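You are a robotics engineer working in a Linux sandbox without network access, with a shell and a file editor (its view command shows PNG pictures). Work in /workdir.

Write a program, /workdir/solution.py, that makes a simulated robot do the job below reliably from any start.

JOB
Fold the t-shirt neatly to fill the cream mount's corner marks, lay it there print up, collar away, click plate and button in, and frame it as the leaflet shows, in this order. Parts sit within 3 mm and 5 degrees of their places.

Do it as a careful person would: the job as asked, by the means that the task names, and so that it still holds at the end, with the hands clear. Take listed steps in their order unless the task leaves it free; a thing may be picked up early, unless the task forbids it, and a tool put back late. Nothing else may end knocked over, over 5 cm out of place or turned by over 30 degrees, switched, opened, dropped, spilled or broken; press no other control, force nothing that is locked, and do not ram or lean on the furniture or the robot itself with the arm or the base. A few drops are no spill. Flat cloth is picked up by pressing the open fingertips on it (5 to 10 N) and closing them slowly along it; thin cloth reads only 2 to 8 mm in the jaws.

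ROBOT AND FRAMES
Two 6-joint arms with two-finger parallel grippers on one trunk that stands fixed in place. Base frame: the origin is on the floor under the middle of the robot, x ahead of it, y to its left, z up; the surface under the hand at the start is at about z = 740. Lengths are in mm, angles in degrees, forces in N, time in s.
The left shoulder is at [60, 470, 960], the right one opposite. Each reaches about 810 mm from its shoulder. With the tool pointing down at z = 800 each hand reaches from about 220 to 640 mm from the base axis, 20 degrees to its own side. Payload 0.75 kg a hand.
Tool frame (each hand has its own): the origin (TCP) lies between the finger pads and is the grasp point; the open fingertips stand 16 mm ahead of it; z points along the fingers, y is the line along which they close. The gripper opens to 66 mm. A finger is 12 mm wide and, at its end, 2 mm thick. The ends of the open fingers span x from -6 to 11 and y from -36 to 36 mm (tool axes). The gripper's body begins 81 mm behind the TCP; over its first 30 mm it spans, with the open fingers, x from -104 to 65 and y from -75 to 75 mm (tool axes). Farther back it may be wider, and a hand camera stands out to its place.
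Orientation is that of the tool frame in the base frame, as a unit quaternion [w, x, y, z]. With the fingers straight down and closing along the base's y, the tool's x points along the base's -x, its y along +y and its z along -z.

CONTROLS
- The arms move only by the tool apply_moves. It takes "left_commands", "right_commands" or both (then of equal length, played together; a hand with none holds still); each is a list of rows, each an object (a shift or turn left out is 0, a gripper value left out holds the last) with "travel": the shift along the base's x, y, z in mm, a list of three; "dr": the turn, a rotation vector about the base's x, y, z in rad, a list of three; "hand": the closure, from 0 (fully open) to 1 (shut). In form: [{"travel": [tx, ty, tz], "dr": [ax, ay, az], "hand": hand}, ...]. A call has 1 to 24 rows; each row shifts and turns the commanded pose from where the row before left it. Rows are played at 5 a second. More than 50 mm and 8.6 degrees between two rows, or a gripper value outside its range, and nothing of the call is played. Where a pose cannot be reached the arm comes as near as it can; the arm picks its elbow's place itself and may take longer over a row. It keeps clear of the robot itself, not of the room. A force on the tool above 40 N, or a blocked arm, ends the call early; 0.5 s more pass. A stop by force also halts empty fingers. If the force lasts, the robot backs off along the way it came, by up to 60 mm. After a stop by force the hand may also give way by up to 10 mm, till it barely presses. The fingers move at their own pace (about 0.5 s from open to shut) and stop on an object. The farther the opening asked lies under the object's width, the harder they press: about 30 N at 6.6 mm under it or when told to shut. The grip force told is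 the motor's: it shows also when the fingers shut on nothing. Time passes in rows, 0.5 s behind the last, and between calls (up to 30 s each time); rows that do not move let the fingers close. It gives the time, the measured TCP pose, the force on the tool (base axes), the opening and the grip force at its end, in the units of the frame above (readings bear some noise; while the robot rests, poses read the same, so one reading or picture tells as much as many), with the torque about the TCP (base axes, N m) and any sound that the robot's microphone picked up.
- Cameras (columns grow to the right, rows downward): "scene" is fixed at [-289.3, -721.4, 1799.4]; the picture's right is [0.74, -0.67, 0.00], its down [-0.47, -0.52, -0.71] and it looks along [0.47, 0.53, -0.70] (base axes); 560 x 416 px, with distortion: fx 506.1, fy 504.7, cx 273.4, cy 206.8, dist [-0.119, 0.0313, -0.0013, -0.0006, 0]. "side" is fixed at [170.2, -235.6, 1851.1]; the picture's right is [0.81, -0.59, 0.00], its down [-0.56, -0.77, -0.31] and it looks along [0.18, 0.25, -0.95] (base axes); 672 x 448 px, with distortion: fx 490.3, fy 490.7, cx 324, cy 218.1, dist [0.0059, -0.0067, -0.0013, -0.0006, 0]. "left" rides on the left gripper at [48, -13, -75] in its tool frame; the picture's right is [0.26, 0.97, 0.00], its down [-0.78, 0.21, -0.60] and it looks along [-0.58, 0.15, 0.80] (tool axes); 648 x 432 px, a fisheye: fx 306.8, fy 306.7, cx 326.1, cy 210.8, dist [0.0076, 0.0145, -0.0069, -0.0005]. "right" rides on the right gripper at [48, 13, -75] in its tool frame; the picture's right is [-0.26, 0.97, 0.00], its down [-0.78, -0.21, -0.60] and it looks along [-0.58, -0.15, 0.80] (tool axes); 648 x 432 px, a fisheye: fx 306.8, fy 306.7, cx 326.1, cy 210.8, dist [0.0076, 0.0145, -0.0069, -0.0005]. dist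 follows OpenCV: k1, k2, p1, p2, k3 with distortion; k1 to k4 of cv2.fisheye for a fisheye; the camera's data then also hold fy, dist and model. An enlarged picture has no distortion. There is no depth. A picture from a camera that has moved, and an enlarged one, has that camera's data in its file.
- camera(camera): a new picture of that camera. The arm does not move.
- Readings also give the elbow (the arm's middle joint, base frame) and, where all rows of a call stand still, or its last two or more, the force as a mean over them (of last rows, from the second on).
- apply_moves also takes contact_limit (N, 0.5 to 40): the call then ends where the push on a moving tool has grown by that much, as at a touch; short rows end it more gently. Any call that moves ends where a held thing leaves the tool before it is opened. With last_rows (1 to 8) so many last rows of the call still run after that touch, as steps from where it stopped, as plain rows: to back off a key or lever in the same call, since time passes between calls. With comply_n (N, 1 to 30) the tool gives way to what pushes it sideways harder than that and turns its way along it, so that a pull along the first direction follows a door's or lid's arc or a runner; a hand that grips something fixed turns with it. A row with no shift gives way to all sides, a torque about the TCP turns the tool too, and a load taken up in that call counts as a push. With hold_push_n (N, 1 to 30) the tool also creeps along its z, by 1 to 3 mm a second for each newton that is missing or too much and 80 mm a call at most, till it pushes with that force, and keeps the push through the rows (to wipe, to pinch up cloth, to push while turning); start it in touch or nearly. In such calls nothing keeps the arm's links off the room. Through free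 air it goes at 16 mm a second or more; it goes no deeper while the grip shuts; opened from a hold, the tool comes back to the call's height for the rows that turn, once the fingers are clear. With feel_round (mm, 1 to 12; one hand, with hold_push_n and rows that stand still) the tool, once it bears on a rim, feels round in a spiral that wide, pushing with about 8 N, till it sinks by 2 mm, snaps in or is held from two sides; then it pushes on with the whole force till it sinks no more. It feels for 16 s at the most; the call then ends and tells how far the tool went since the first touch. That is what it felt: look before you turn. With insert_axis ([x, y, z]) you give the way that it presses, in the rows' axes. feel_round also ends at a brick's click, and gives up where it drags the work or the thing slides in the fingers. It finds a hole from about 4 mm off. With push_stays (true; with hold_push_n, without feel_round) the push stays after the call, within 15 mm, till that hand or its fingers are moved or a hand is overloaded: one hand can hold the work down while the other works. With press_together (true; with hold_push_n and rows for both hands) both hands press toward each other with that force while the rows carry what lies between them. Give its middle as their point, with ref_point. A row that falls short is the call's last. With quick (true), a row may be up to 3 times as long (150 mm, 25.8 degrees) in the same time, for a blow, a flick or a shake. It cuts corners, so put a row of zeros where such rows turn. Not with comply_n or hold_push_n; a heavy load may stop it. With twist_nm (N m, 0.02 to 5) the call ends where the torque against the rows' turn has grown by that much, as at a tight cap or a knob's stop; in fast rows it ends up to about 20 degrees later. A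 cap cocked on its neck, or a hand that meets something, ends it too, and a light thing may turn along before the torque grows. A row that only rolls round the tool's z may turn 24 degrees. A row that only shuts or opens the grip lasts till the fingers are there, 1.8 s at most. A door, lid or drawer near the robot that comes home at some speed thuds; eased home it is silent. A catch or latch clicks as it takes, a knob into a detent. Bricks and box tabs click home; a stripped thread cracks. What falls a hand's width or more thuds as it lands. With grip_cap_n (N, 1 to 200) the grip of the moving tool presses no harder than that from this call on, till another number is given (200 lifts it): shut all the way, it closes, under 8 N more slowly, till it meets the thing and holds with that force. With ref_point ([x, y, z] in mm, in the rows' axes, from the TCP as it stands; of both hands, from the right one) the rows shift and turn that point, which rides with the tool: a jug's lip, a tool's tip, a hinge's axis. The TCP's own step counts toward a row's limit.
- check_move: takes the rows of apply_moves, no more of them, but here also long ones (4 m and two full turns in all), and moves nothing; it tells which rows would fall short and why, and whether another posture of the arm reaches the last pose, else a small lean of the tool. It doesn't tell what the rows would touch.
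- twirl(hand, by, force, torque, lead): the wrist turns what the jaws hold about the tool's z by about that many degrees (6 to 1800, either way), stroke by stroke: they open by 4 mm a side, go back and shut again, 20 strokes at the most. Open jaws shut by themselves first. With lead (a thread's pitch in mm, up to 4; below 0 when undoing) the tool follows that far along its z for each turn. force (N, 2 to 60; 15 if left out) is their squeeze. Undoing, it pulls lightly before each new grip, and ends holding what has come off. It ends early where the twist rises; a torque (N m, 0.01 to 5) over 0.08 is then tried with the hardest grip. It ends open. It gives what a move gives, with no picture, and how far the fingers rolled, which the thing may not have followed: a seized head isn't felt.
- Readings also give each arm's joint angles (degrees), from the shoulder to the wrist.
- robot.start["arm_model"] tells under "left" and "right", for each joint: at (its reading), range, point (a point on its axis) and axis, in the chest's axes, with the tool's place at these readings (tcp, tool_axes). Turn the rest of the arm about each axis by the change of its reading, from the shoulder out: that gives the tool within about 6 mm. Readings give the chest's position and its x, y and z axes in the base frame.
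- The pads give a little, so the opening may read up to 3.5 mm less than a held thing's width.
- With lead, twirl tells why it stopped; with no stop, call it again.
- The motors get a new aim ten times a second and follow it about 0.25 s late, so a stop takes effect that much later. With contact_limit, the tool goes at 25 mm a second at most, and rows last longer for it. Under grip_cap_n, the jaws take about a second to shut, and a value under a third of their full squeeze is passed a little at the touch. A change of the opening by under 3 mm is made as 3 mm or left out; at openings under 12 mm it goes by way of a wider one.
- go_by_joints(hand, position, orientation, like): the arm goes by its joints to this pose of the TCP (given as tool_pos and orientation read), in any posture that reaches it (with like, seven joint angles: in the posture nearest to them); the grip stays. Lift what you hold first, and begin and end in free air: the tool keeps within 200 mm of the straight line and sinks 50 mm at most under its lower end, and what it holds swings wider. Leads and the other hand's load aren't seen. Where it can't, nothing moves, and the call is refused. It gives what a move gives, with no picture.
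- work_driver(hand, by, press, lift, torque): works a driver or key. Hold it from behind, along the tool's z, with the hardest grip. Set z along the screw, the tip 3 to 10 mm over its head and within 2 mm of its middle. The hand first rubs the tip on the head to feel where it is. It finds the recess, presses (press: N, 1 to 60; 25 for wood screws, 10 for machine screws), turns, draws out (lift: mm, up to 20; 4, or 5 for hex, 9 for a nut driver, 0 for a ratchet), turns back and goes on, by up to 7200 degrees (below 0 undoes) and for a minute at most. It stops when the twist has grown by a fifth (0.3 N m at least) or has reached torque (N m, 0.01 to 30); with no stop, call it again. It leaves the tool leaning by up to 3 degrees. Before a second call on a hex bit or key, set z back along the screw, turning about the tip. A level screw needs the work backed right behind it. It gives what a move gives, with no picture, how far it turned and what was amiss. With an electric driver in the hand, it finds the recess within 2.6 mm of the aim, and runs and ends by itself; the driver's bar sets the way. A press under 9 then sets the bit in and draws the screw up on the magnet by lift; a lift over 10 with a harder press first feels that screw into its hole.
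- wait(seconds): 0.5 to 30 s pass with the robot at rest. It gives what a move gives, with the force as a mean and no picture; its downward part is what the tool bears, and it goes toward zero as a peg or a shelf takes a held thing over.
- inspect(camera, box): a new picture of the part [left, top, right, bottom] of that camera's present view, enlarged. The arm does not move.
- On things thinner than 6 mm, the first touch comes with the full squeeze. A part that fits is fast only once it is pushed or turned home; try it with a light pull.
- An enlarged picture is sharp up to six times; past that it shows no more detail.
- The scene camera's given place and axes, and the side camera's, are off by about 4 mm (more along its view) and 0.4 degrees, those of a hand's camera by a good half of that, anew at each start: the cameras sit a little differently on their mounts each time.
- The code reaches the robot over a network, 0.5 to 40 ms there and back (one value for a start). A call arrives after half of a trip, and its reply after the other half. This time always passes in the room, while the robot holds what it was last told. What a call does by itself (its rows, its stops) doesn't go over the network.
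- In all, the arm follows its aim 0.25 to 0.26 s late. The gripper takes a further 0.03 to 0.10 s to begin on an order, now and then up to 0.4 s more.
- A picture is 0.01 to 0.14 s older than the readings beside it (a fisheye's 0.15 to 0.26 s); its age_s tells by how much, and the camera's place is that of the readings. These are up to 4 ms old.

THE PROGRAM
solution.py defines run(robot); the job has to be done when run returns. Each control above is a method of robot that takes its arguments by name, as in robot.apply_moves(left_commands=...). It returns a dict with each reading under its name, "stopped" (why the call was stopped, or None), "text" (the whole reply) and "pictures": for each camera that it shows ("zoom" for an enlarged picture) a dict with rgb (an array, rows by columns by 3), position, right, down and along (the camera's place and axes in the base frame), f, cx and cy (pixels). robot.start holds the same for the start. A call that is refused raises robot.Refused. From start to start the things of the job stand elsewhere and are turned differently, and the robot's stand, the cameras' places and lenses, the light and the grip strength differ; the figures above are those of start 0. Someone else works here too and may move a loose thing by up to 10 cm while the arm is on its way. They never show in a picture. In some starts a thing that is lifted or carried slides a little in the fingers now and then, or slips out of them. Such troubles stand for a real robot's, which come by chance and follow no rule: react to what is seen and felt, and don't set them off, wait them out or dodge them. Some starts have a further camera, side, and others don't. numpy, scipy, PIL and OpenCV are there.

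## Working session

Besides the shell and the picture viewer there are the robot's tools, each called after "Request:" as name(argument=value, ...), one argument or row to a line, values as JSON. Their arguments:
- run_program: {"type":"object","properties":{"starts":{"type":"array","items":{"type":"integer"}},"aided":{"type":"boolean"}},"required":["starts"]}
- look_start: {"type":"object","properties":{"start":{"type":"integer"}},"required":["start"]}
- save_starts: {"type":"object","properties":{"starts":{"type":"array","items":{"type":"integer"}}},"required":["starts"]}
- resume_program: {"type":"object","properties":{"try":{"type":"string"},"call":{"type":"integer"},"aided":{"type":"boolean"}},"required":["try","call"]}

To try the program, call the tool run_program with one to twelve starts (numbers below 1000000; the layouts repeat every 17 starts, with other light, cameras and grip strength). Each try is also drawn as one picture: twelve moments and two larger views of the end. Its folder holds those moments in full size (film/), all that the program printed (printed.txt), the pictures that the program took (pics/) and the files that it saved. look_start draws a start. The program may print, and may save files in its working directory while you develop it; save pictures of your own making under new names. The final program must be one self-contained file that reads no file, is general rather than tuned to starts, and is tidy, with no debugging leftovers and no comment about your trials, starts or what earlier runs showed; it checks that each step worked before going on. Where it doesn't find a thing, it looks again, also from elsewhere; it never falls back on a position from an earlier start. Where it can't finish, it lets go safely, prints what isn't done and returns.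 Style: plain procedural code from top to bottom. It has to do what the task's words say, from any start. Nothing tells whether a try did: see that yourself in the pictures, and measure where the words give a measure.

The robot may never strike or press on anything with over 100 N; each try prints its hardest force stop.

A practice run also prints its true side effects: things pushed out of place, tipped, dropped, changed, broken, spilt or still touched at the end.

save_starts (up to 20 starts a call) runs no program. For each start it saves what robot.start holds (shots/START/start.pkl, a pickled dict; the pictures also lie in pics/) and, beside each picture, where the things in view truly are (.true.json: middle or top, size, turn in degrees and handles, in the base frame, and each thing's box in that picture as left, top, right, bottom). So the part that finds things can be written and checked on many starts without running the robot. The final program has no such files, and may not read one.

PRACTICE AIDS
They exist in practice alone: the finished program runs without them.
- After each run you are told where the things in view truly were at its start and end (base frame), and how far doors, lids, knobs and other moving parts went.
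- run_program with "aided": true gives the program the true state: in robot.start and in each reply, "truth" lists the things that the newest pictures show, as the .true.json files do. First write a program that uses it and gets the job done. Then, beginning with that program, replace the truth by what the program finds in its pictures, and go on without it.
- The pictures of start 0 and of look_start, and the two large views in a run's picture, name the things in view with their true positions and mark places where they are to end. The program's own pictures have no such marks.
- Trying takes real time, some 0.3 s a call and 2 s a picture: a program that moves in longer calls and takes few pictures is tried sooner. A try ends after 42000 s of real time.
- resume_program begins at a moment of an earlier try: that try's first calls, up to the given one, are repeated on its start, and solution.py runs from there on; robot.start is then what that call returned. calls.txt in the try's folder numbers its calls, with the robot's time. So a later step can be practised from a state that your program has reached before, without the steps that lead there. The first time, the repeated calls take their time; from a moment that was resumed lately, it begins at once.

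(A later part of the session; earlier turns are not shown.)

```bash
cd /workdir; cat dev/p_7fold.py dev/devtools.py dev/full.txt dev/full_noside.txt
```

```text
# ---------------------------------------------------------------- handling cloth

TRAIL, BEND = 100.0, 70.0


def level_grip(hand, point, yaw):
    """An attitude near this yaw that reaches a point with both fingertips level."""
    outward = bearing(hand, point)
    for share in np.linspace(0, 1, 7):
        turned = yaw + share * (nearest(outward, yaw) - yaw)
        for lean in range(0, 46 if share == 1 else 21, 2):
            R = attitude(turned, lean * heading(nearest(turned, outward)))
            if spare_reach(hand, point, R) > 12:
                return R
    return R


def holds_cloth(*hands, least=0.8):
    return all(least < gap(h) < 20 for h in hands)


def touching(point, R, opening):
    """Where the fingertips' middle is when their lowest corner rests on a point."""
    rise = max(3 * R[2, 0], -8.7 * R[2, 0]) + opening / 2 * abs(R[2, 1])
    return point + rise * UP - level(R[:, 0], 0) * (3 - 12 * np.clip(R[2, 0], -0.33, 0.33))


def pinch(spots, opening, thickness=3, push=7):
    """Pinches up cloth. spots gives by hand a point on the surface under it, an attitude and the way into the cloth."""
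    for attempt in range(3):
        def tips(width, rise, **options):
            return {h: way(touching(point + 4 * attempt * inward, R, width) + rise * UP, R, width, **options)
                    for h, (point, R, inward) in spots.items()}

        move([tips(opening, 30 if attempt else 90), tips(opening, thickness + 12)])
        settle(*spots, within=2.5, degrees=1.5, rounds=2)
        move([tips(opening, thickness / 2, rows=2), tips(opening, thickness / 2, push=push - 1, rows=2),
              tips(0, thickness / 3, push=push, rows=4), tips(0, thickness / 3, push=push - 1, rows=2)])
        say('pinch', [(h, aim_of(h), tip_of(h) - aim_of(h), round(force(h)[2]), gap(h)) for h in spots])
        move([{h: way(tip_of(h) + 16 * UP + 10 * inward, rows=2) for h, (_, _, inward) in spots.items()}])
        spots = {h: spot for h, spot in spots.items() if not holds_cloth(h, least=min(thickness / 4, 1.8))}
        if not spots:
            return True
        push += 2
    return False


def release(*hands, opening=30, away=None):
    """Opens the fingers and draws them out of the cloth."""
    away = away or {h: 0 * UP for h in hands}
    move([{h: way() for h in hands}, {h: way(opening=opening) for h in hands},
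          {h: way(aim_of(h) + away[h] - 30 * S.aim[h][1][:, 2], speed=100) for h in hands}])


def swing(ends, heights, n, speed):
    """Carries what the hands hold over to their end poses in pointed arcs, which do not drag the cloth. False if it slips."""
    legs = [{h: way(S.aim[h][0] + s * (tip - S.aim[h][0]) + (1 - abs(2 * s - 1)) * heights[h] * UP,
                    turn(s * rotvec(R @ S.aim[h][1].T)) @ S.aim[h][1], speed=speed) for h, (tip, R) in ends.items()}
            for s in (1 - np.cos(np.linspace(0, np.pi, n + 1)[1:])) / 2]
    return move(legs) and holds_cloth(*ends)


def draw_heap(heap):
    """Drags the heap by its sleeve tip, off what lies under it and till the left hand can reach its hem corner."""
    shift = next((shift for shift in np.arange(60, 400, 10)[:, None] * heading(100)
                  if norm((heap.corner + shift - shoulder('left'))[:2]) < 640), 150 * heading(130))
    point = heap.sleeve + heap.R @ vec(-10, -14, 0)
    end = level(point + shift + 40 * unit(shift), TABLE + 14)
    frame_beyond(end[1] + 25)
    hand = min(HANDS, key=lambda h: max(norm((each - shoulder(h))[:2]) for each in (point, end)))
    if pinch({hand: (point, level_grip(hand, point, nearest(heap.yaw + 45, bearing(hand, point))), heading(heap.yaw - 130))}, 26):
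        go(hand, way(end, speed=150))
    release(hand)
    stand_back(hand)


def scooping(point, inward):
    """An attitude of the right hand with its outer finger well below the inner one, so that it gets under an edge."""
    leant = [within_reach('right', point, attitude(angle_of(inward) - 90, side * inward)) for side in range(30, -1, -5)]
    R = next((each for each in leant if spare_reach('right', point, each) > 8 and each[2, 2] < -0.64), leant[-1])
    return next((each for each in (R @ about_up(spin) for spin in range(40)) if each[2, 1] > 0.45), R @ about_up(40))


def take_hem(heap):
    """Takes the hem corner that sticks out of the heap in the left hand, and the one on its top in the right."""
    corner = heap.corner + heap.R @ vec(10, -9, 0)
    R = level_grip('left', corner, heap.yaw - 65)
    go('left', way(corner + 90 * UP, R, 36))
    if has_moved(heap) or not pinch({'left': (corner, R, heading(heap.yaw - 50))}, 36):
        return False
    go('left', way(corner + 25 * UP + 15 * heading(heap.yaw + 117), attitude(heap.yaw - 60, 38 * heading(heap.yaw - 62))))
    inward = heading(heap.yaw + 73)
    depth = 0
    for _ in range(3):
        start, end = (on_shirt(heap, 70.5, -140, 766 - 4.5 * depth) + (inset + 3 * depth) * inward for inset in (8, 14))
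        R = scooping(end, inward)
        go('right', way(start + 70 * UP - 20 * inward, R, 38 + 3 * depth), way(start + 35 * UP))
        settle('right', within=2, degrees=2, rounds=2)
        go('right', way(start, speed=80), way(end), way(opening=0, rows=3), way(rows=2))
        say('scoop', depth, tip_of('right') - aim_of('right'), gap('right'))
        if gap('right') > 3.7:
            go('right', way(opening=30, rows=2), way(start - 15 * inward + 10 * UP, speed=80))
            depth -= 0.8
        elif go('right', way(end + 50 * UP)) and holds_cloth('right'):
            say('hem', gap('left'), gap('right'))
            return holds_cloth('left')
        else:
            depth += 1
    return False


def lay_out():
    """Lifts the shirt by its hem corners and lays it toward the robot, so that it lies face down, collar away."""
    def both(x, z, width=122, lean=20, speed=240):
        return [way(vec(S.edge + x, S.lane + SIDE[h] * width, z), attitude(0, (lean, -SIDE[h] * lean)), speed=speed) for h in HANDS]

    return go_both(both(147, 950, 90), both(177, 1130), both(292, 1100), both(302, 1070), both(217, 950, lean=12),
                   both(127, 840, lean=4), both(27, 765, lean=0), both(12, 752, lean=0, speed=60))


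def spread_shirt():
    """Gives the shirt as it lies flat, face down and collar away, with nothing else in its way."""
    for _ in range(3):
        if take_hem(clear_way()):
            break
        release(*HANDS)
        stand_back(*HANDS)
    else:
        raise Stuck('the hem could not be taken')
    say('caught', caught())
    S.watched = fold_zone()
    lay_out()
    release(*HANDS, opening=24)
    stand_back(*HANDS)
    shirt = find_laid()
    if np.percentile(shirt.misses, 90) > 15:
        raise Stuck('the shirt does not lie flat')
    return shirt


def fold_in(shirt, side, grips, crease):
    """Folds one side of the shirt in. grips tells by hand how far from the hem and from the middle it is taken."""
    yaw, inward = angle_of(shirt.R[:, 0]), -side * shirt.R[:, 1]
    spots, ends, heights = {}, {}, {}
    for h, (s, d) in grips.items():
        point = on_shirt(shirt, s, side * d)
        R = level_grip(h, point, yaw - side * 15 * (s > 100))
        spots[h], heights[h] = (point, R, inward), 0.85 * (d - crease)
        ends[h] = (on_shirt(shirt, s + 4 * (s > 100), side * (2 * crease - d), TABLE + 18), R)
    pinch(spots, 24)
    if any(holds_cloth(h) for h in grips):
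        swing({h: end for h, end in ends.items() if holds_cloth(h)}, heights, 6, 140)
    release(*grips, opening=22, away={h: 6 * inward for h in grips})
    stand_back(*grips)


def fold_sides(shirt):
    """Folds each side in, the nearer hand at the sleeve and the other near the hem, as near as the robot's body lets it."""
    for near, far, folded in (('left', 'right', ['left']), ('right', 'left', HANDS)):
        side = SIDE[near]
        sleeve = min(widest(shirt, side, 212, 270)[0], 235)
        s, d = hem_corner(shirt, side)
        hem = max(s + 14, 286 - on_shirt(shirt, 0, side * d)[0])
        fold_in(shirt, side, {h: (s, side_edge(shirt, s, side) - 11) for h, s in ((near, sleeve), (far, hem))}, FOLD + 7.5)
        follow(shirt, folded)


def mend_sides(shirt):
    """Folds in what still sticks out at the sides."""
    for h in 2 * HANDS:
        s, d = widest(shirt, SIDE[h], 8, 310)
        if d > FOLD + 18:
            say('MEND', h, round(s), round(d))
            fold_in(shirt, SIDE[h], {h: (max(s, 18), d - 9)}, min(FOLD + 5, d - 25))
            follow(shirt, HANDS)


def fold_in_half(shirt):
    """Folds the collar end over onto the hem, a shoulder in each hand. If one slips, the other lays it back."""
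    lengths = (shirt.line - shirt.origin) @ shirt.R[:, 0]
    hem, collar = np.percentile(lengths, 3), lengths.max()
    s = collar - 36
    askew = np.diff([side_edge(shirt, each, 1) - side_edge(shirt, each, -1) for each in (s, hem + 25)])[0] / 2
    spots, ends = {}, {}
    for h in HANDS:
        d = SIDE[h] * (side_edge(shirt, s, SIDE[h]) - 9)
        point = on_shirt(shirt, s, d)
        outward = bearing(h, point)
        spots[h] = (point, within_reach(h, point - 15 * UP, attitude(outward, 22 * heading(outward))), -shirt.R @ unit(vec(1, SIDE[h], 0)))
        ends[h] = (on_shirt(shirt, hem + 28, d + askew, TABLE + 22), attitude(-SIDE[h] * 100, (0, -SIDE[h] * 29)))
    say('half', round(hem), round(collar), round(askew))
    if pinch(spots, 26, 8) and not swing(ends, dict.fromkeys(HANDS, 125), 10, 180):
        say('SLIPPED')
        height = 0.4 * norm((aim_of('left') - spots['left'][0])[:2]) - (aim_of('left')[2] - TABLE) / 2
        swing({h: (point + 14 * UP + 8 * shirt.R[:, 0], R) for h, (point, R, _) in spots.items()}, dict.fromkeys(HANDS, max(height, 0)), 10, 180)
    release(*HANDS, opening=26, away={h: shirt.R @ vec(-6, 4 * SIDE[h], 0) for h in HANDS})
    stand_back(*HANDS)


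def fold_shirt():
    shirt = spread_shirt()
    fold_sides(shirt)
    for _ in range(3):
        mend_sides(shirt)
        fold_in_half(shirt)
        packet = find_packet(on_shirt(shirt, 85, 0, TABLE + 9), 0)
        if packet.length < 2 * MARKS[0] + 30:
            return packet
        follow(shirt, HANDS)
    raise Stuck('the shirt could not be folded in half')


def tow_route(axle, goal):
    """Places and headings of a hand that leads the packet, which trails it like a cart, round two bends till it faces the robot."""
    far = goal[0] + BEND
    first = min(axle[1] - goal[1] - BEND, far - axle[0])
    return [(vec(far - radius, y, TABLE + 28) + radius * heading(angle + 90) + TRAIL * heading(angle), angle)
            for radius, y, start in ((first, axle[1] - first, 0), (BEND, goal[1] + BEND, -90)) for angle in np.linspace(start, start - 90, 13)]


def tow_to_mount(packet):
    """Draws the packet by its fold onto the mount, with half a turn. Where it slips, it is taken again."""
    lead = packet.length / 2 - 8
    route = tow_route(packet.middle + vec(lead - TRAIL, 0, 0), on_mount(TRAIL + 8 - lead, -4))
    for _ in range(4):
        ahead = heading(packet.yaw)
        point = level(packet.middle + (packet.length / 2 - 8) * ahead)
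        point[2] = ground_under(point)[0]
        there = (pinch({'right': (point, level_grip('right', point, packet.yaw + 90), ahead * -0.5)}, 32, 12)
                 and go('right', *[way(place, attitude(angle + 88), speed=140) for place, angle in route],
                        way(on_mount(-lead, 0, BOARD + 15), attitude(-90), speed=60)) and holds_cloth('right'))
        at = tip_of('right')
        release('right', opening=18, away={'right': vec(-4, 0, 0)})
        stand_back('right')
        if there or norm((at - on_mount(-lead, 0))[:2]) < 25:
            return
        say('SLIPPED')
        route = route[np.argmin([norm(place - at) for place, _ in route]):]
        packet = find_packet(level(at - lead * heading(route[0][1]), TABLE + 9), route[0][1])
    raise Stuck('the shirt did not get to the mount')


def nudge(packet, gain):
    """Slides the packet to the middle of the marks and turns it square, under the spread fingertips.

    Its layers give, so the hand goes farther by a gain.
    """
    start = level(packet.middle, BOARD + 11)
    end, R, push = start + gain * level(S.mount - start, 0), level_grip('right', start, 0), 2 + 3 * gain
    go('right', way(start + 70 * UP, R, 66), way(start + 25 * UP))
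    settle('right', within=2)
    go('right', way(start, speed=60), way(push=push, rows=2),
       way(end, about_up(-gain * packet.yaw) @ R, push=push, speed=50, rows=5), way(push=push, rows=2))
    say('nudged', tip_of('right') - aim_of('right'))
    go('right', way(end + 50 * UP, speed=100))
    stand_back('right')


def square_up(within):
    """Sees to it that the packet lies in the corner marks, within so many mm and half as many degrees if it can."""
    gain, before = 1.1, np.inf
    for attempt in range(6):
        packet = find_packet(on_mount(0, 0, BOARD + 9), 0)
        say('laid', laid())
        off = max(norm((packet.middle - S.mount)[:2]), 2 * abs(packet.yaw))
        if off < max(within, 3 * attempt + 1):
            return
        gain, before = gain + 0.6 * (off > 0.7 * before), off
        nudge(packet, gain)
    raise Stuck('the shirt does not lie in the corner marks')


def lay_on_mount(packet):
    S.watched = S.mount
    tow_to_mount(packet)
    S.shirt_laid = True
    square_up(6)


def clear_way():
    """Moves frame, plate and button from where the shirt is to be folded. Gives the heap, ready to be taken.

    A part that does not show may lie under the heap, which is then drawn aside.
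    """
    S.edge, S.lane = max(S.mount[0] - 225, 270), np.clip(0, S.mount[1] + 240, S.mount[1] + 420)
    for _ in range(4):
        frame_beyond(S.lane + 175)
        parked, heap = all([park_part(name) for name in HOLES]), find_heap()
        if parked and norm((heap.corner - shoulder('left'))[:2]) < 665:
            return heap
        if heap.sleeve[1] < S.mount[1] + 520:
            draw_heap(heap)
    raise Stuck('the shirt is out of reach' if parked else 'plate or button was not found')


# ---- development harness
import pickle, time, os, sys, glob, copy, json
class Logged:
    def __init__(s, r, n=0):
        s.r, s.n, s.start, s.Refused = r, n, r.start, r.Refused
        s.t0 = time.time(); s.pending = False
        s.log = open('log.txt', 'w')
    def flush(s):
        if s.pending:
            os.makedirs('state', exist_ok=True)
            pickle.dump({**vars(S), **s.after}, open('state/%d.pkl' % s.n, 'wb'))
    def __getattr__(s, name):
        f = getattr(s.r, name)
        def call(**k):
            s.flush()
            t = time.time(); rep = f(**k); s.n += 1; s.pending = True
            s.after = copy.deepcopy({k: getattr(S, k) for k in ('sent', 'aim', 'opening', 'sense', 'reading', 'push')})
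            s.after['_fix'] = [(h, not rep['stopped']) for h in HANDS if h + '_commands' in k]
            o = {a: (len(b) if a.endswith('commands') else b) for a, b in k.items()}
            line = '#%d %s %s real %.1f/%.0f' % (s.n, name, o, time.time() - t, time.time() - s.t0)
            if 'time_s' in rep:
                line += ' t=%.1f' % rep['time_s']
                for h in HANDS:
                    if h + '_commands' in k or name == 'wait':
                        S.now.update({a: b for a, b in rep.items() if a != 'pictures'}); line += ' | %s %s e%s F%s g%.1f' % (h[0], tip_of(h).round().astype(int).tolist(), (tip_of(h) - aim_of(h)).round(1).tolist(), [round(f) for f in rep[h + '_contact_force']], rep[h + '_finger_gap'])
                extra = [l for l in rep['text'].split('\n') if not l.startswith(('time_s', 'left_', 'right_', 'chest')) and 'joints allow' not in l and not l.startswith('stops so far') or 'stopped' in l]
                line += ' ' + str(extra) if extra else ''
            if rep.get('stopped'): line += ' STOP ' + str(rep['stopped'])
            s.log.write(line + '\n'); s.log.flush()
            os.makedirs('shots', exist_ok=True)
            for c, p in rep.get('pictures', {}).items():
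                q = dict(p); q['rgb'] = cv2.imencode('.jpg', p['rgb'][:, :, ::-1], [cv2.IMWRITE_JPEG_QUALITY, 97])[1]
                pickle.dump({'cam': q, 'name': k.get('camera'), 'zoom': c == 'zoom', 'now': {a: b for a, b in S.now.items() if a not in ('text', 'arm_model')}, 'truth': rep.get('truth'), 'S': {a: b for a, b in vars(S).items() if a not in ('now', 'truth')}}, open('shots/%d.pkl' % s.n, 'wb'))
            if name == 'inspect':
                fr = sys._getframe(1); names = []
                while fr: names.append(fr.f_code.co_name); fr = fr.f_back
                tag = next(n for n in names if n not in ('enlarged', 'view', 'find_shirt', 'close_look', 'lying_frame', 'sight_frame') and n[0] != '<')
                if tag not in ('look_for', 'calibrate', 'snap'): keep(tag.replace('_', '') + ('' if k['camera'] != 'scene' else '2'), rep['pictures']['zoom'])
            if rep.get('truth'): S.truth = {**getattr(S, 'truth', {}), **{t['name'].split()[-1]: t for t in rep['truth']}}
            return rep
        return call
def say(*a):
    robot.log.write(' '.join(str(x) for x in a) + '\n'); robot.log.flush()
def dev_begin(r, run=None, call=0, state=None):
    global robot
    np.set_printoptions(precision=1, suppress=True, linewidth=200)
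    if run is None:
        begin(Logged(r))
    else:
        robot = Logged(r, call)
        vars(S).update(pickle.load(open('/workdir/runs/%s/state/%d.pkl' % (run, state or call), 'rb')))
        vars(S).setdefault('clicks', 0); vars(S).setdefault('seen', {}); vars(S).setdefault('shirt_laid', False); vars(S).setdefault('watched', S.mount)
        for h, keep_aim in vars(S).pop('_fix'): take_stand(h, keep_aim)
    if r.start.get('truth'): S.truth = {**getattr(S, 'truth', {}), **{t['name'].split()[-1]: t for t in r.start['truth']}}
def keep(name, c):
    cv2.imwrite('v_%03d_%s.png' % (robot.n, name), c['rgb'][:, :, ::-1]); return c
def snap(name, centre=(460, 30, 745), half=230, cam=None):
    return keep(name, view(cam or fixed_cameras()[0], vec(*centre), half))
def shirt():
    t = S.truth['t-shirt']; say('shirt', {k: t.get(k) for k in ('centre', 'own_corners', 'neck', 'lies_open', 'top_z')}); return t
def edges(shirt): return [[round(side_edge(shirt, s, side)) for s in (15, 100, 180, 255, 310)] for side in (1, -1)]
def caught():
    snap('held', aim_of('right'), 150)
    if not hasattr(S, 'truth'): return
    own = vec(*S.truth['t-shirt']['own_corners']); return own[0] - tip_of('right'), own[3] - tip_of('right'), own[1] - tip_of('left')
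def laid():
    snap('oblique', S.mount, 140, fixed_cameras()[-1])
    if not hasattr(S, 'truth'): return
    t = S.truth['t-shirt']; return (vec(*t['corners']) - S.mount)[:, :2].round().tolist(), vec(*t['neck']) - S.mount, t['top_z']
def main(r, *steps):
    try:
        for step in steps: step()
        say('FINISHED')
    except Stuck as e: say('STUCK', e); print('STUCK', e)
    except Exception:
        import traceback; say('CRASH', traceback.format_exc()); print('CRASH')
def rigid(): main(robot, lambda: click_in('plate'), lambda: click_in('button'), set_frame)
def start_no(): return int(os.getcwd().split('start')[-1].split('_')[0])
def run_no(): return int(os.path.basename(os.getcwd()).split('_')[0])
def layout_truth():
    th = {}
    for f in glob.glob('/workdir/shots/%d/pics/*.true.json' % (start_no() % 17)):
        for t in json.load(open(f))['things']: th[t['name'].split()[-1]] = t
    S.truth = {**th, **getattr(S, 'truth', {})}
def done(): robot.flush()
def angles(hand, p, R):
    e, w, spare = posture(hand, p, R); az = bearing(hand, w); o = heading(az)
    up = np.degrees(np.arctan2((e - shoulder(hand)) @ o, (e - shoulder(hand))[2])); fore = np.arctan2((w - e) @ o, (w - e)[2])
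    roll, pitch, spin = Rotation.from_matrix((about_up(az) @ turn([0, fore, 0])).T @ R).as_euler('ZYZ', degrees=True)
    return vec(az, up - ELBOW_SET, np.degrees(fore) - up + ELBOW_SET, roll, pitch, spin, spare)
def body_points(tip, R, opening):
    op = opening / 2; P = []
    for lo, hi in (((-25, -77, -100), (25, 77, -65)), ((-110, -27, -135), (-45, 27, -92)), ((42, -25, -92), (67, 25, -68)), ((-35, -35, -230), (35, 35, -100)), ((-27, -op - 26, -62), (27, op + 26, -50)), ((-6, -op - 2, 14), (8, op + 2, 16))):
        P.append(np.stack(np.meshgrid(*[np.linspace(a, b, max(2, int((b - a) / 14) + 1)) for a, b in zip(lo, hi)]), -1).reshape(-1, 3))
    return np.vstack(P) @ R.T + tip - TIP * R[:, 2]
_plan = plan
def plan(legs):
    from scipy.spatial import cKDTree
    steps = _plan(legs); worst = 999; told = set()
    for i, st in enumerate(steps):
        for h, (tip, R, g, _) in st.items():
            q = angles(h, tip - TIP * R[:, 2], R)
            if h not in told and not (q[6] > -1 and 12 < q[4] < 125 and abs(q[5]) < 173 and abs(q[3]) < 100 and q[2] < 172): say('UNREACHABLE', h, i, tip, q); told.add(h)
        both = [(st.get(h) or (*S.aim[h], S.opening[h]))[:3] for h in HANDS]
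        if norm(both[0][0] - both[1][0]) < 330:
            d = cKDTree(body_points(*both[0])).query(body_points(*both[1]))[0].min()
            if d < worst: worst, k = d, i
    if worst < 22: say('CLOSE', round(worst), 'row', k)
    return steps
def true_part(name, part):
    t = getattr(S, 'truth', {}).get(name)
    if not t: return ''
    MT={0:(410,-247),1:(510,-248),2:(510,-348),3:(460,-198),4:(510,-448),5:(460,-298),6:(460,-298),7:(460,-298),8:(460,-498),9:(510,-248),10:(510,-248),11:(510,-248),12:(460,-198),13:(460,-298),14:(560,-398),15:(460,-298),16:(510,-248)}
    return 'TRUE tilt %d err %s' % (t['tilt'], part.top - 8.5 * part.R[:, 2] - (vec(*t['centre']) + S.mount - vec(*MT[start_no() % 17], BOARD)))
job = run
def run(r):
    global begin
    dev_begin(r); begin=lambda g: None
    main(r,lambda: job(robot)); done()
job = run
def run(r):
    global begin
    if start_no() % 3 == 0: r.start['pictures'].pop('side', None)
    dev_begin(r); begin=lambda g: None
    main(r,lambda: job(robot)); done()
```

```bash
cd /workdir; cat dev/p_4parts.py
```

```text
# ---------------------------------------------------------------- plate and button

HOLES = {'plate': [(-119, 20), (-119, -20)], 'button': [(119, 0)]}
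PARKING = {'plate': [(-40, -255), (-10, -340)], 'button': [(40, -180), (30, -290)]}
WIDTH = {'plate': 20.0, 'button': 24.0}
SPOT = {'plate': spot_label, 'button': spot_button}
CARRY = PART_TOP + 30
PAD_MIDDLE = 3.5
YAWS = sorted(range(-150, 151, 15), key=abs)


def hold_of(hand, thing):
    """A thing's pose as it rides with the hand."""
    tip, R = pose(hand)
    return SimpleNamespace(top=(thing.top - tip) @ R, R=R.T @ thing.R)


def bring(hold, top, R):
    """Fingertips and attitude that give the held thing this pose."""
    Q = R @ hold.R.T
    return top - Q @ hold.top, Q


def carried(hand, hold):
    tip, R = pose(hand)
    return SimpleNamespace(top=tip + R @ hold.top, R=R @ hold.R)


def handiest(tip, attitudes):
    """The first of some attitudes in which the right hand reaches a point, or the nearest that it can do."""
    return within_reach('right', tip, max(attitudes, key=lambda R: min(spare_reach('right', tip, R), 14)))


def leaning(yaw, lean):
    return attitude(yaw, lean * heading(yaw))


def seat(name):
    """Where the part's top is when it sits in its holes."""
    return on_mount(*np.mean(HOLES[name], 0), BOARD + PART_HEIGHT)


def at_seat(name, part):
    off = part.top - seat(name)
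    return norm(off[:2]) < 8 and -7 < off[2] < {'plate': 4.5, 'button': 2.5}[name] and tilt_of(part) < 14


def parking(name):
    """Where the part's top is when it stands on the table to the right of the mount, clear of the other one."""
    others = [place for other, place in S.seen.items() if other != name]
    return max((on_mount(x, y, PART_TOP) for x, y in PARKING[name]), key=lambda p: min([75] + [norm(p - each) for each in others]))


def look_for(spot):
    """Outline of a part on or round the mount, or None. After the fixed cameras the right hand's looks too."""
    centres = [on_mount(-20, y, PART_TOP) for y in (-180, 200, 500)]
    for camera in fixed_cameras():
        for centre in centres:
            line = spot(view(camera, centre, 220), centre, 220)
            if line is not None:
                return line
    for centre in centres[:2]:
        outward = bearing('right', centre)
        go('right', way(level(centre - 50 * heading(outward), 980), attitude(outward), 66), way())
        line = spot(picture('right'), centre, 220)
        if line is not None:
            return line
    stand_back('right')
    return None


def close_look(spot, near):
    """An enlarged picture of a part by the right hand's camera and the part's outline in it, or None."""
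    c = picture('right')
    line = spot(c, near, 130, 0.6)
    if line is None:
        return None
    near = box_round(line).middle
    c = enlarged('right', c, near, 42)
    line = spot(c, near, 42, 0.25)
    return None if line is None else (c, line)


def sight_part(name, near):
    """Pose of a part that lies under the right hand, or None. Close over the mount, only the button's far rim shows well."""
    seen = close_look(SPOT[name], near)
    if seen is None or name == 'plate':
        return seen and sight_plate(*seen)
    c, line = seen
    far = [heading(angle) for angle in angle_of(seat(name) - c['position']) + np.arange(-90, 91, 6)]
    part = fit_button(c, tangent_planes(c, line, far), seat(name) - PART_HEIGHT / 2 * UP, np.eye(3), vec(20, 20, 12))
    return part if at_seat(name, part) and part.cost < 2 else sight_button(c, line)


def sight_held(name, hold):
    """The part's pose in the right hand, measured anew if it shows. The pads square the plate and hide the button's sides."""
    if name == 'plate':
        across = vec(0, np.sign(hold.R[1, 1]), 0)
        lengthwise = unit(hold.R[:, 0] * (1, 0, 1))
        hold = SimpleNamespace(top=hold.top, R=np.c_[lengthwise, across, np.cross(lengthwise, across)])
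    guess = carried('right', hold)
    seen = close_look(SPOT[name], guess.top)
    if seen is None:
        return hold
    c, line = seen
    if name == 'plate':
        part = fit_solid([(c['position'], line[::3])], off_box(LABEL), 0, guess.top, guess.R, np.repeat([5, 0.1], 3), 0.2)
    else:
        ends = [pose('right')[1] @ heading(angle) for angle in np.r_[-40:41:5, 140:221:5]]
        part = fit_button(c, tangent_planes(c, line, ends), middle_of(guess), guess.R, vec(9, 9, 1.5))
    say('held', name, hold.top, hold_of('right', part).top, np.degrees(rotvec(hold_of('right', part).R @ hold.R.T)), true_part(name, part))
    return hold_of('right', part) if norm(part.top - guess.top) < 15 else hold


def sight_from_side(hold):
    """How the button has turned between the right hand's fingers, seen by the left hand's camera too. None if it is lost."""
    place = level(parking('button'), CARRY - 6)
    toward = bearing('left', place)
    stand = shoulder('left') + 540 * heading(toward)
    if not carry_part('button', place, attitude(toward)):
        return None
    go('left', way(level(stand, 710 + 0.45 * norm((place - stand)[:2])), leaning(toward, 12), 66), way())
    middle, R = middle_of(carried('right', hold)), pose('right')[1]
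    views = []
    for hand, span, spreads in (('left', 65, vec(6, 6, 6)), ('right', 40, vec(9, 9, 3))):
        c = picture(hand)
        axes = square_to(c['position'], middle)
        c = enlarged(hand, c, middle, 32, axes)
        m = chart(c, middle, 30, 0.2, axes)
        lines = outlines(m, opened(closed(blue(m.rgb), 5), 15))
        ahead = unit(np.cross(R[:, 1], axes[:, 2]))
        ways = [turn(np.radians(angle) * axes[:, 2]) @ ahead * sign for angle in range(-span, span + 1, 5) for sign in (1, -1)]
        views += [(c, tangent_planes(c, line, ways), spreads) for line in lines[:1]]
    stand_back('left')
    if len(views) < 2:
        return hold
    fits = [[fit_button(c, normals, middle, R @ attitude() @ turn([0, angle, 0]), spreads) for c, normals, spreads in views]
            for angle in np.radians(np.arange(-180, 180, 1.5))]
    side, above = min(fits, key=lambda each: each[0].cost + each[1].cost / 2)
    say('side', round(turned_by(hold)), round(turned_by(hold_of('right', above))), 'cost %.1f %.1f' % (side.cost, above.cost), side.top - above.top, hold_of('right', above).top, round(tilt_of(above)), true_part('button', above))
    return hold_of('right', above)


def turned_by(hold):
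    """How far the hand has to lean forward to hold the button upright."""
    return angle_of(-hold.R[::-2, 2])


def grip_on(name, part):
    """Fingertips and attitude for a grip across the part, deeper on one that has tipped and leaning the way it has to come back."""
    outward, yaw, tilt = bearing('right', part.top), angle_of(np.cross(part.R[:, 1], UP)), tilt_of(part)
    tip = middle_of(part) - (7.5 if 20 < tilt < 140 else 3.5) * UP
    if name == 'plate':
        R = handiest(tip, [attitude(nearest(yaw, outward), -np.clip(tilt - 8, 0, 30) * unit(level(part.R[:, 2], 0)))])
    else:
        lean = max(11 - 0.8 * tilt, -36 if norm(part.top - parking(name)) < 50 else -15)
        turns = [(outward + each, 1) for each in YAWS] if tilt < 20 or tilt > 140 else [(yaw, 1), (yaw + 180, -1)]
        R = handiest(tip, [leaning(each, sign * share * lean) for share in (1, 0.6, 0.3) for each, sign in turns
                           if abs(nearest(each, outward, 360) - outward) < 160])
    return tip - PAD_MIDDLE * R[:, 0], R


def holds_part(name):
    return abs(gap('right') - WIDTH[name] + 1) < 3.5


def hover(tip, R):
    go('right', way(level(aim_of('right'), max(aim_of('right')[2], 820))), way(tip - 70 * R[:, 2], R, 46), way())


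def hover_over(name, line):
    """Brings the right hand over a part's outline, following the part if it is moved. Gives its pose, or None."""
    top, yaw = long_way(line)
    part = SimpleNamespace(top=top, R=about_up(yaw))
    for _ in range(12):
        tip, R = grip_on(name, part)
        hover(tip, R)
        before, part = part, sight_part(name, part.top)
        if part is None:
            return None
        S.seen[name] = part.top
        say('part', name, part.top - S.mount, round(tilt_of(part)), round(angle_of(np.cross(part.R[:, 1], UP))), true_part(name, part))
        may_roll = name == 'button' and 20 < tilt_of(part) < 140
        if norm(part.top - before.top) < (1.6 if may_roll else 20) and np.degrees(norm(rotvec(grip_on(name, part)[1] @ R.T))) < 35:
            break
    return part


def tip_plate_over(middle, over, R):
    """One finger pushes the plate from its side over onto its pegs."""
    beside = middle + 12 * over - PAD_MIDDLE * R[:, 0] + 22 * (over @ R[:, 1]) * R[2, 1] * UP
    go('right', way(beside + 15 * UP, opening=50))
    settle('right')
    go('right', way(beside - 10 * UP, speed=60), way(), way(beside + 22 * over, speed=25))


def turn_plate_over(plate):
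    """Takes the plate that lies on its back to its parking place, and there turns it end over end till it tips onto its pegs."""
    place = level(parking('plate'), TABLE + 2)
    yaw = bearing('right', place) + 70
    if take_part('plate', plate) and carry_part('plate', place + 15 * UP, attitude(yaw)):
        settle('right')
        go('right', way(place, speed=30), way())
        far_end = level(tip_of('right') - (PAD_MIDDLE + 32) * heading(yaw), TABLE + 5)
        grip, R = 57 * heading(yaw) - 2 * UP, leaning(yaw, -37)
        go('right', way(opening=40, rows=3), way(place + 25 * UP), way(far_end + grip + 22 * UP, R))
        settle('right')
        go('right', way(far_end + grip, speed=45), way(), way(opening=0), way(rows=4))
        if holds_part('plate'):
            go('right', *[way(far_end + 10 * UP + Q @ R.T @ grip, Q) for Q in (leaning(yaw, lean) for lean in np.linspace(-37, 72, 8))])
            settle('right', degrees=1.5)
            go('right', way(aim_of('right') - 12 * UP, speed=30), way())
            say('turned', tip_of('right') - aim_of('right'), round(tilt_of(SimpleNamespace(R=-pose('right')[1]))), gap('right'))
    leave_part('plate')


def right_plate(middle):
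    """If the plate lies on its side or back under the right hand, turns it onto its pegs."""
    for again in (False, True):
        seen = close_look(spot_flank, level(middle, ground_under(middle)[0] + WIDTH['plate']))
        if seen is None:
            return
        middle, yaw = long_way(seen[1])
        R = within_reach('right', middle, attitude(nearest(yaw, bearing('right', middle))))
        if not again:
            hover(middle, R)
    plate = sight_pegs_up(seen[0], middle, yaw)
    if plate:
        turn_plate_over(plate)
    else:
        tip_plate_over(middle, peg_side(seen[0], middle, yaw), R)


def rake_in(line):
    """Draws a part that lies too far out for a good grip toward the right shoulder, by its farthest end."""
    outward = heading(bearing('right', line.mean(0)))
    end = level(0.8 * line[np.argmax(line @ outward)] + 0.2 * line.mean(0), TABLE + 6)
    R = within_reach('right', end + 14 * outward, attitude(angle_of(outward)))
    hover(end + 20 * UP, R)
    go('right', way(end + 14 * outward + 25 * UP, opening=10), way(end + 14 * outward, speed=50), way(end - 60 * outward, speed=50))


def find_part(name):
    """Brings the right hand over a part that is fit to be taken. Gives its pose, or None if it is not to be seen."""
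    for _ in range(8):
        line = look_for(SPOT[name])
        if line is None and name == 'plate':
            line = look_for(spot_flank)
        if line is None:
            break
        if norm((line.mean(0) - shoulder('right'))[:2]) > 672:
            say('RAKE')
            rake_in(line)
        else:
            part = hover_over(name, line)
            if part:
                return part
            if name == 'plate':
                right_plate(line.mean(0))
        stand_back('right')
    return None


def take_part(name, part):
    """Picks a part up with the right hand. Gives its pose in the hand, or None."""
    tip, R = grip_on(name, part)
    go('right', way(tip - 48 * R[:, 2], R, WIDTH[name] + 13))
    home_in('right', tip - 19 * R[:, 2], R, 1.0)
    go('right', way(aim_of('right') + 19 * R[:, 2], speed=45), way())
    say('down', (tip_of('right') - tip) @ R, tip_of('right')[2].round(1), np.degrees(R[:2, 2]))
    go('right', way(opening=0), way(rows=4))
    hold = hold_of('right', part)
    if holds_part(name):
        go('right', way(aim_of('right') + 12 * UP, speed=40), way(level(aim_of('right'), CARRY), speed=100), way())
    if holds_part(name):
        return sight_from_side(hold) if name == 'button' else sight_held(name, hold)
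    say('MISSED', gap('right'))
    go('right', way(opening=45), way(aim_of('right') + 60 * UP))
    return None


def standing(name, hold, place, yaw):
    """Fingertips and attitude that stand the held part at a place, or turn it as far upright as the hand can lean."""
    if name == 'plate':
        R = within_reach('right', place, about_up(yaw) @ hold.R.T)
    else:
        R = handiest(place, [leaning(bearing('right', place) + each, np.clip(turned_by(hold), -36, 40)) for each in YAWS])
    axis = R @ hold.R[:, 2]
    below = max(WIDTH[name] / 2 * norm(axis[:2]) + PART_HEIGHT / 2 * abs(axis[2]), (PART_HEIGHT / 2 + PEG) * axis[2])
    return place + (below - PART_HEIGHT - PEG) * UP - R @ middle_of(hold), R


def carry_part(name, tip, R):
    """Carries the held part over to a pose, round the shirt or above it. False if it is lost on the way."""
    height = max(CARRY, tip[2]) + 14 * (aim_of('right')[1] > S.mount[1] + 150)
    return go('right', way(level(aim_of('right'), height)), way(level(tip, height), R), way(tip), way()) and holds_part(name)


def leave_part(name):
    go('right', way(opening=WIDTH[name] + 2), way(opening=WIDTH[name] + 11, rows=2), way(),
       way(aim_of('right') + 14 * UP, speed=60), way(aim_of('right') + 48 * UP, speed=120), way(opening=40))


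def put_down(name, hold):
    """Stands the held part on the table, to the right of the mount."""
    place = parking(name)
    tip, R = standing(name, hold, place, bearing('right', place) + 180 * (hold.R[0, 0] > 0))
    if carry_part(name, tip + 15 * UP, R):
        home_in('right', tip + 4 * UP, R, 2)
        go('right', way(aim_of('right') - 6 * UP, speed=15), way(rows=2))
        say('stood', (tip_of('right') - tip), np.degrees(R[:2, 2]))
    leave_part(name)


def park_part(name):
    """Sees to it that a part stands upright, out of the shirt's way. False if it is not to be seen."""
    for _ in range(9):
        part = find_part(name)
        x, y, _ = part.top - S.mount if part else (0, 0, 0)
        clear = part and (tilt_of(part) < 15 or name == 'plate') and (y < -170 or y < -108 and x < -90)
        hold = part and not clear and take_part(name, part)
        if hold:
            put_down(name, hold)
        elif holds_part(name):
            leave_part(name)
        stand_back('right')
        if clear or not part:
            return bool(part)
    raise Stuck('the %s could not be put aside' % name)


def peck(tip, R):
    """Presses the held part lightly down at a place. Gives the height that the fingertips come to."""
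    home_in('right', tip + 3.5 * UP, R)
    at = tip_of('right')
    go('right', way(aim_of('right') - 3.5 * UP, speed=18), way(aim_of('right') - 9 * UP, push=2, rows=3), way(push=2))
    say('try', (at - S.goal)[:2], tip_of('right') - S.goal, S.clicks)
    return tip_of('right')[2]


def well_held(name, hold):
    """Whether the part's pegs point along the fingers and stand out far enough for setting it in."""
    return abs(hold.R[1, 2]) < 0.14 and -14 < turned_by(hold) < 32 and hold.top[2] > -12.5


def set_in(name, hold):
    """Feels the held part's pegs into their holes and leaves it there. False if they did not go in."""
    place = seat(name) + PEG * UP
    for _ in range(2):
        tip, R = standing(name, hold, place, -90)
        hole = max((on_mount(*each) for each in HOLES[name]), key=lambda each: each @ R[:, 0])
        if not carry_part(name, tip + level(hole - place - 41 * R[:, 0], 24 if S.shirt_laid else 10), R):
            return False
        hold, seen = sight_held(name, hold), find_hole(picture('right'), hole)
        say('hole', None if seen is None else (seen - hole)[:2], np.degrees(R[:2, 2]))
        tip, R = standing(name, hold, place if seen is None else place + seen - hole, -90)
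        S.goal = tip.copy()
        go('right', way(tip + 20 * UP, R))
        heights = [peck(tip + vec(0, 7, 0), R)]
        for radius, count in ((0, 1), (1.4, 6), (2.7, 12)):
            for angle in np.arange(count) * 360 / count:
                board = np.median(heights[-3:])
                heights.append(peck(level(tip, board + 0.5) + radius * heading(angle), R))
                if not holds_part(name):
                    return False
                if heights[-1] < board - 2.9:
                    go('right', way(tip_of('right')))
                    leave_part(name)
                    return True
    return False


def sits_in(name):
    """Where the part's top is, if the right hand's camera shows it upright in its holes; else None."""
    place = seat(name)
    part = sight_part(name, place)
    say('placed', name, part and (part.top - place, round(tilt_of(part), 1), round(angle_of(part.R[:, 0]), 1), round(getattr(part, 'cost', 0), 1), true_part(name, part)))
    return level(part.top, place[2]) if part and at_seat(name, part) else None


def press_home(top, clicks):
    """Presses on a part with the shut fingertips, harder each time, till it has clicked."""
    R = S.aim['right'][1]
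    tip = top - PAD_MIDDLE * level(R[:, 0], 0)
    for push in (17, 23, 29):
        go('right', way(tip + 16 * UP, opening=0))
        home_in('right', tip + 6 * UP, R, 1.5)
        go('right', way(aim_of('right') - 6 * UP, speed=30), way(push=push, rows=5), way(push=push, rows=3), way(rows=2))
        say('pressed', push, tip_of('right') - tip, S.clicks - clicks)
        if S.clicks > clicks:
            break
    go('right', way(tip + 20 * UP, speed=100), way(tip + 45 * UP, opening=40), way())


def click_in(name):
    for _ in range(10):
        clicks, part = S.clicks, find_part(name)
        hold = part and take_part(name, part)
        top = sits_in(name) if hold and well_held(name, hold) and set_in(name, hold) else None
        if top is not None:
            press_home(top, clicks)
            if S.clicks > clicks and sits_in(name) is not None:
                return stand_back('right')
        elif hold and holds_part(name):
            put_down(name, hold)
        stand_back('right')
    raise Stuck('the %s did not click in' % name)
```

```bash
cd /workdir; cp -r dev old/dev10; tools/pk 60; cat tools/pk; cat tools/l; cat tools/g
```

```text
#!/usr/bin/env python3
# tools/pk RUN [starts]: last look at the packet on the mount, with the marks drawn
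exec(open('/workdir/dev/an.py').read())
ims=[]; only=sys.argv[2].split(',') if len(sys.argv)>2 else None
for r in sys.argv[1].split(','):
  for run in runs_of(int(r)):
    s=run.split('start')[1]
    if only and s not in only: continue
    fp=named(run,'findpacket')
    if len(fp)<2: continue
    c=shot(run,fp[-1]); o=S.mount
    im=plan_view(c,o[0]-125,o[0]+125,o[1]-110,o[1]+110,0.6,765,s+' '+c['_name']); ims.append(im)
mont(ims,cols=4,w=ims[0].shape[1])
#!/bin/bash
# tools/l RUN [start]: condensed log
for n in $(echo $1 | tr , ' '); do for d in /workdir/runs/$(printf %03d $n)_start${2:-*}; do echo "== $(basename $d)"; sed -E "s/apply_moves//; s/_commands//g; s/'//g; s/\{camera: (\w+), box[^}]*\}/\1/; s/array//g; s/ +/ /g; s/\(the readings are from after the stop\)//; s/; the commanded pose is now the measured one//g; s/ STOP .*/ STOP/" $d/log.txt | grep -v "${3:-^shirt}" | cut -c1-${W:-230}; tail -n 8 $d/printed.txt; done; done
#!/bin/bash
# tools/g RUN regex [start]: matching log lines
for d in /workdir/runs/$(printf %03d $1)_start${3:-*}; do echo "== $(basename $d)"; grep -E "$2" $d/log.txt | sed -E "s/apply_moves//; s/_commands//g; s/'//g; s/array//g; s/ +/ /g; s/real [^ ]*//; s/\(the readings are from after the stop\)//; s/; the commanded pose is now the measured one//g; s/ STOP .*/ STOP/; s/([0-9]\.[0-9])[0-9]+/\1/g" | cut -c1-${W:-170}; tail -n 4 $d/printed.txt; done
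```

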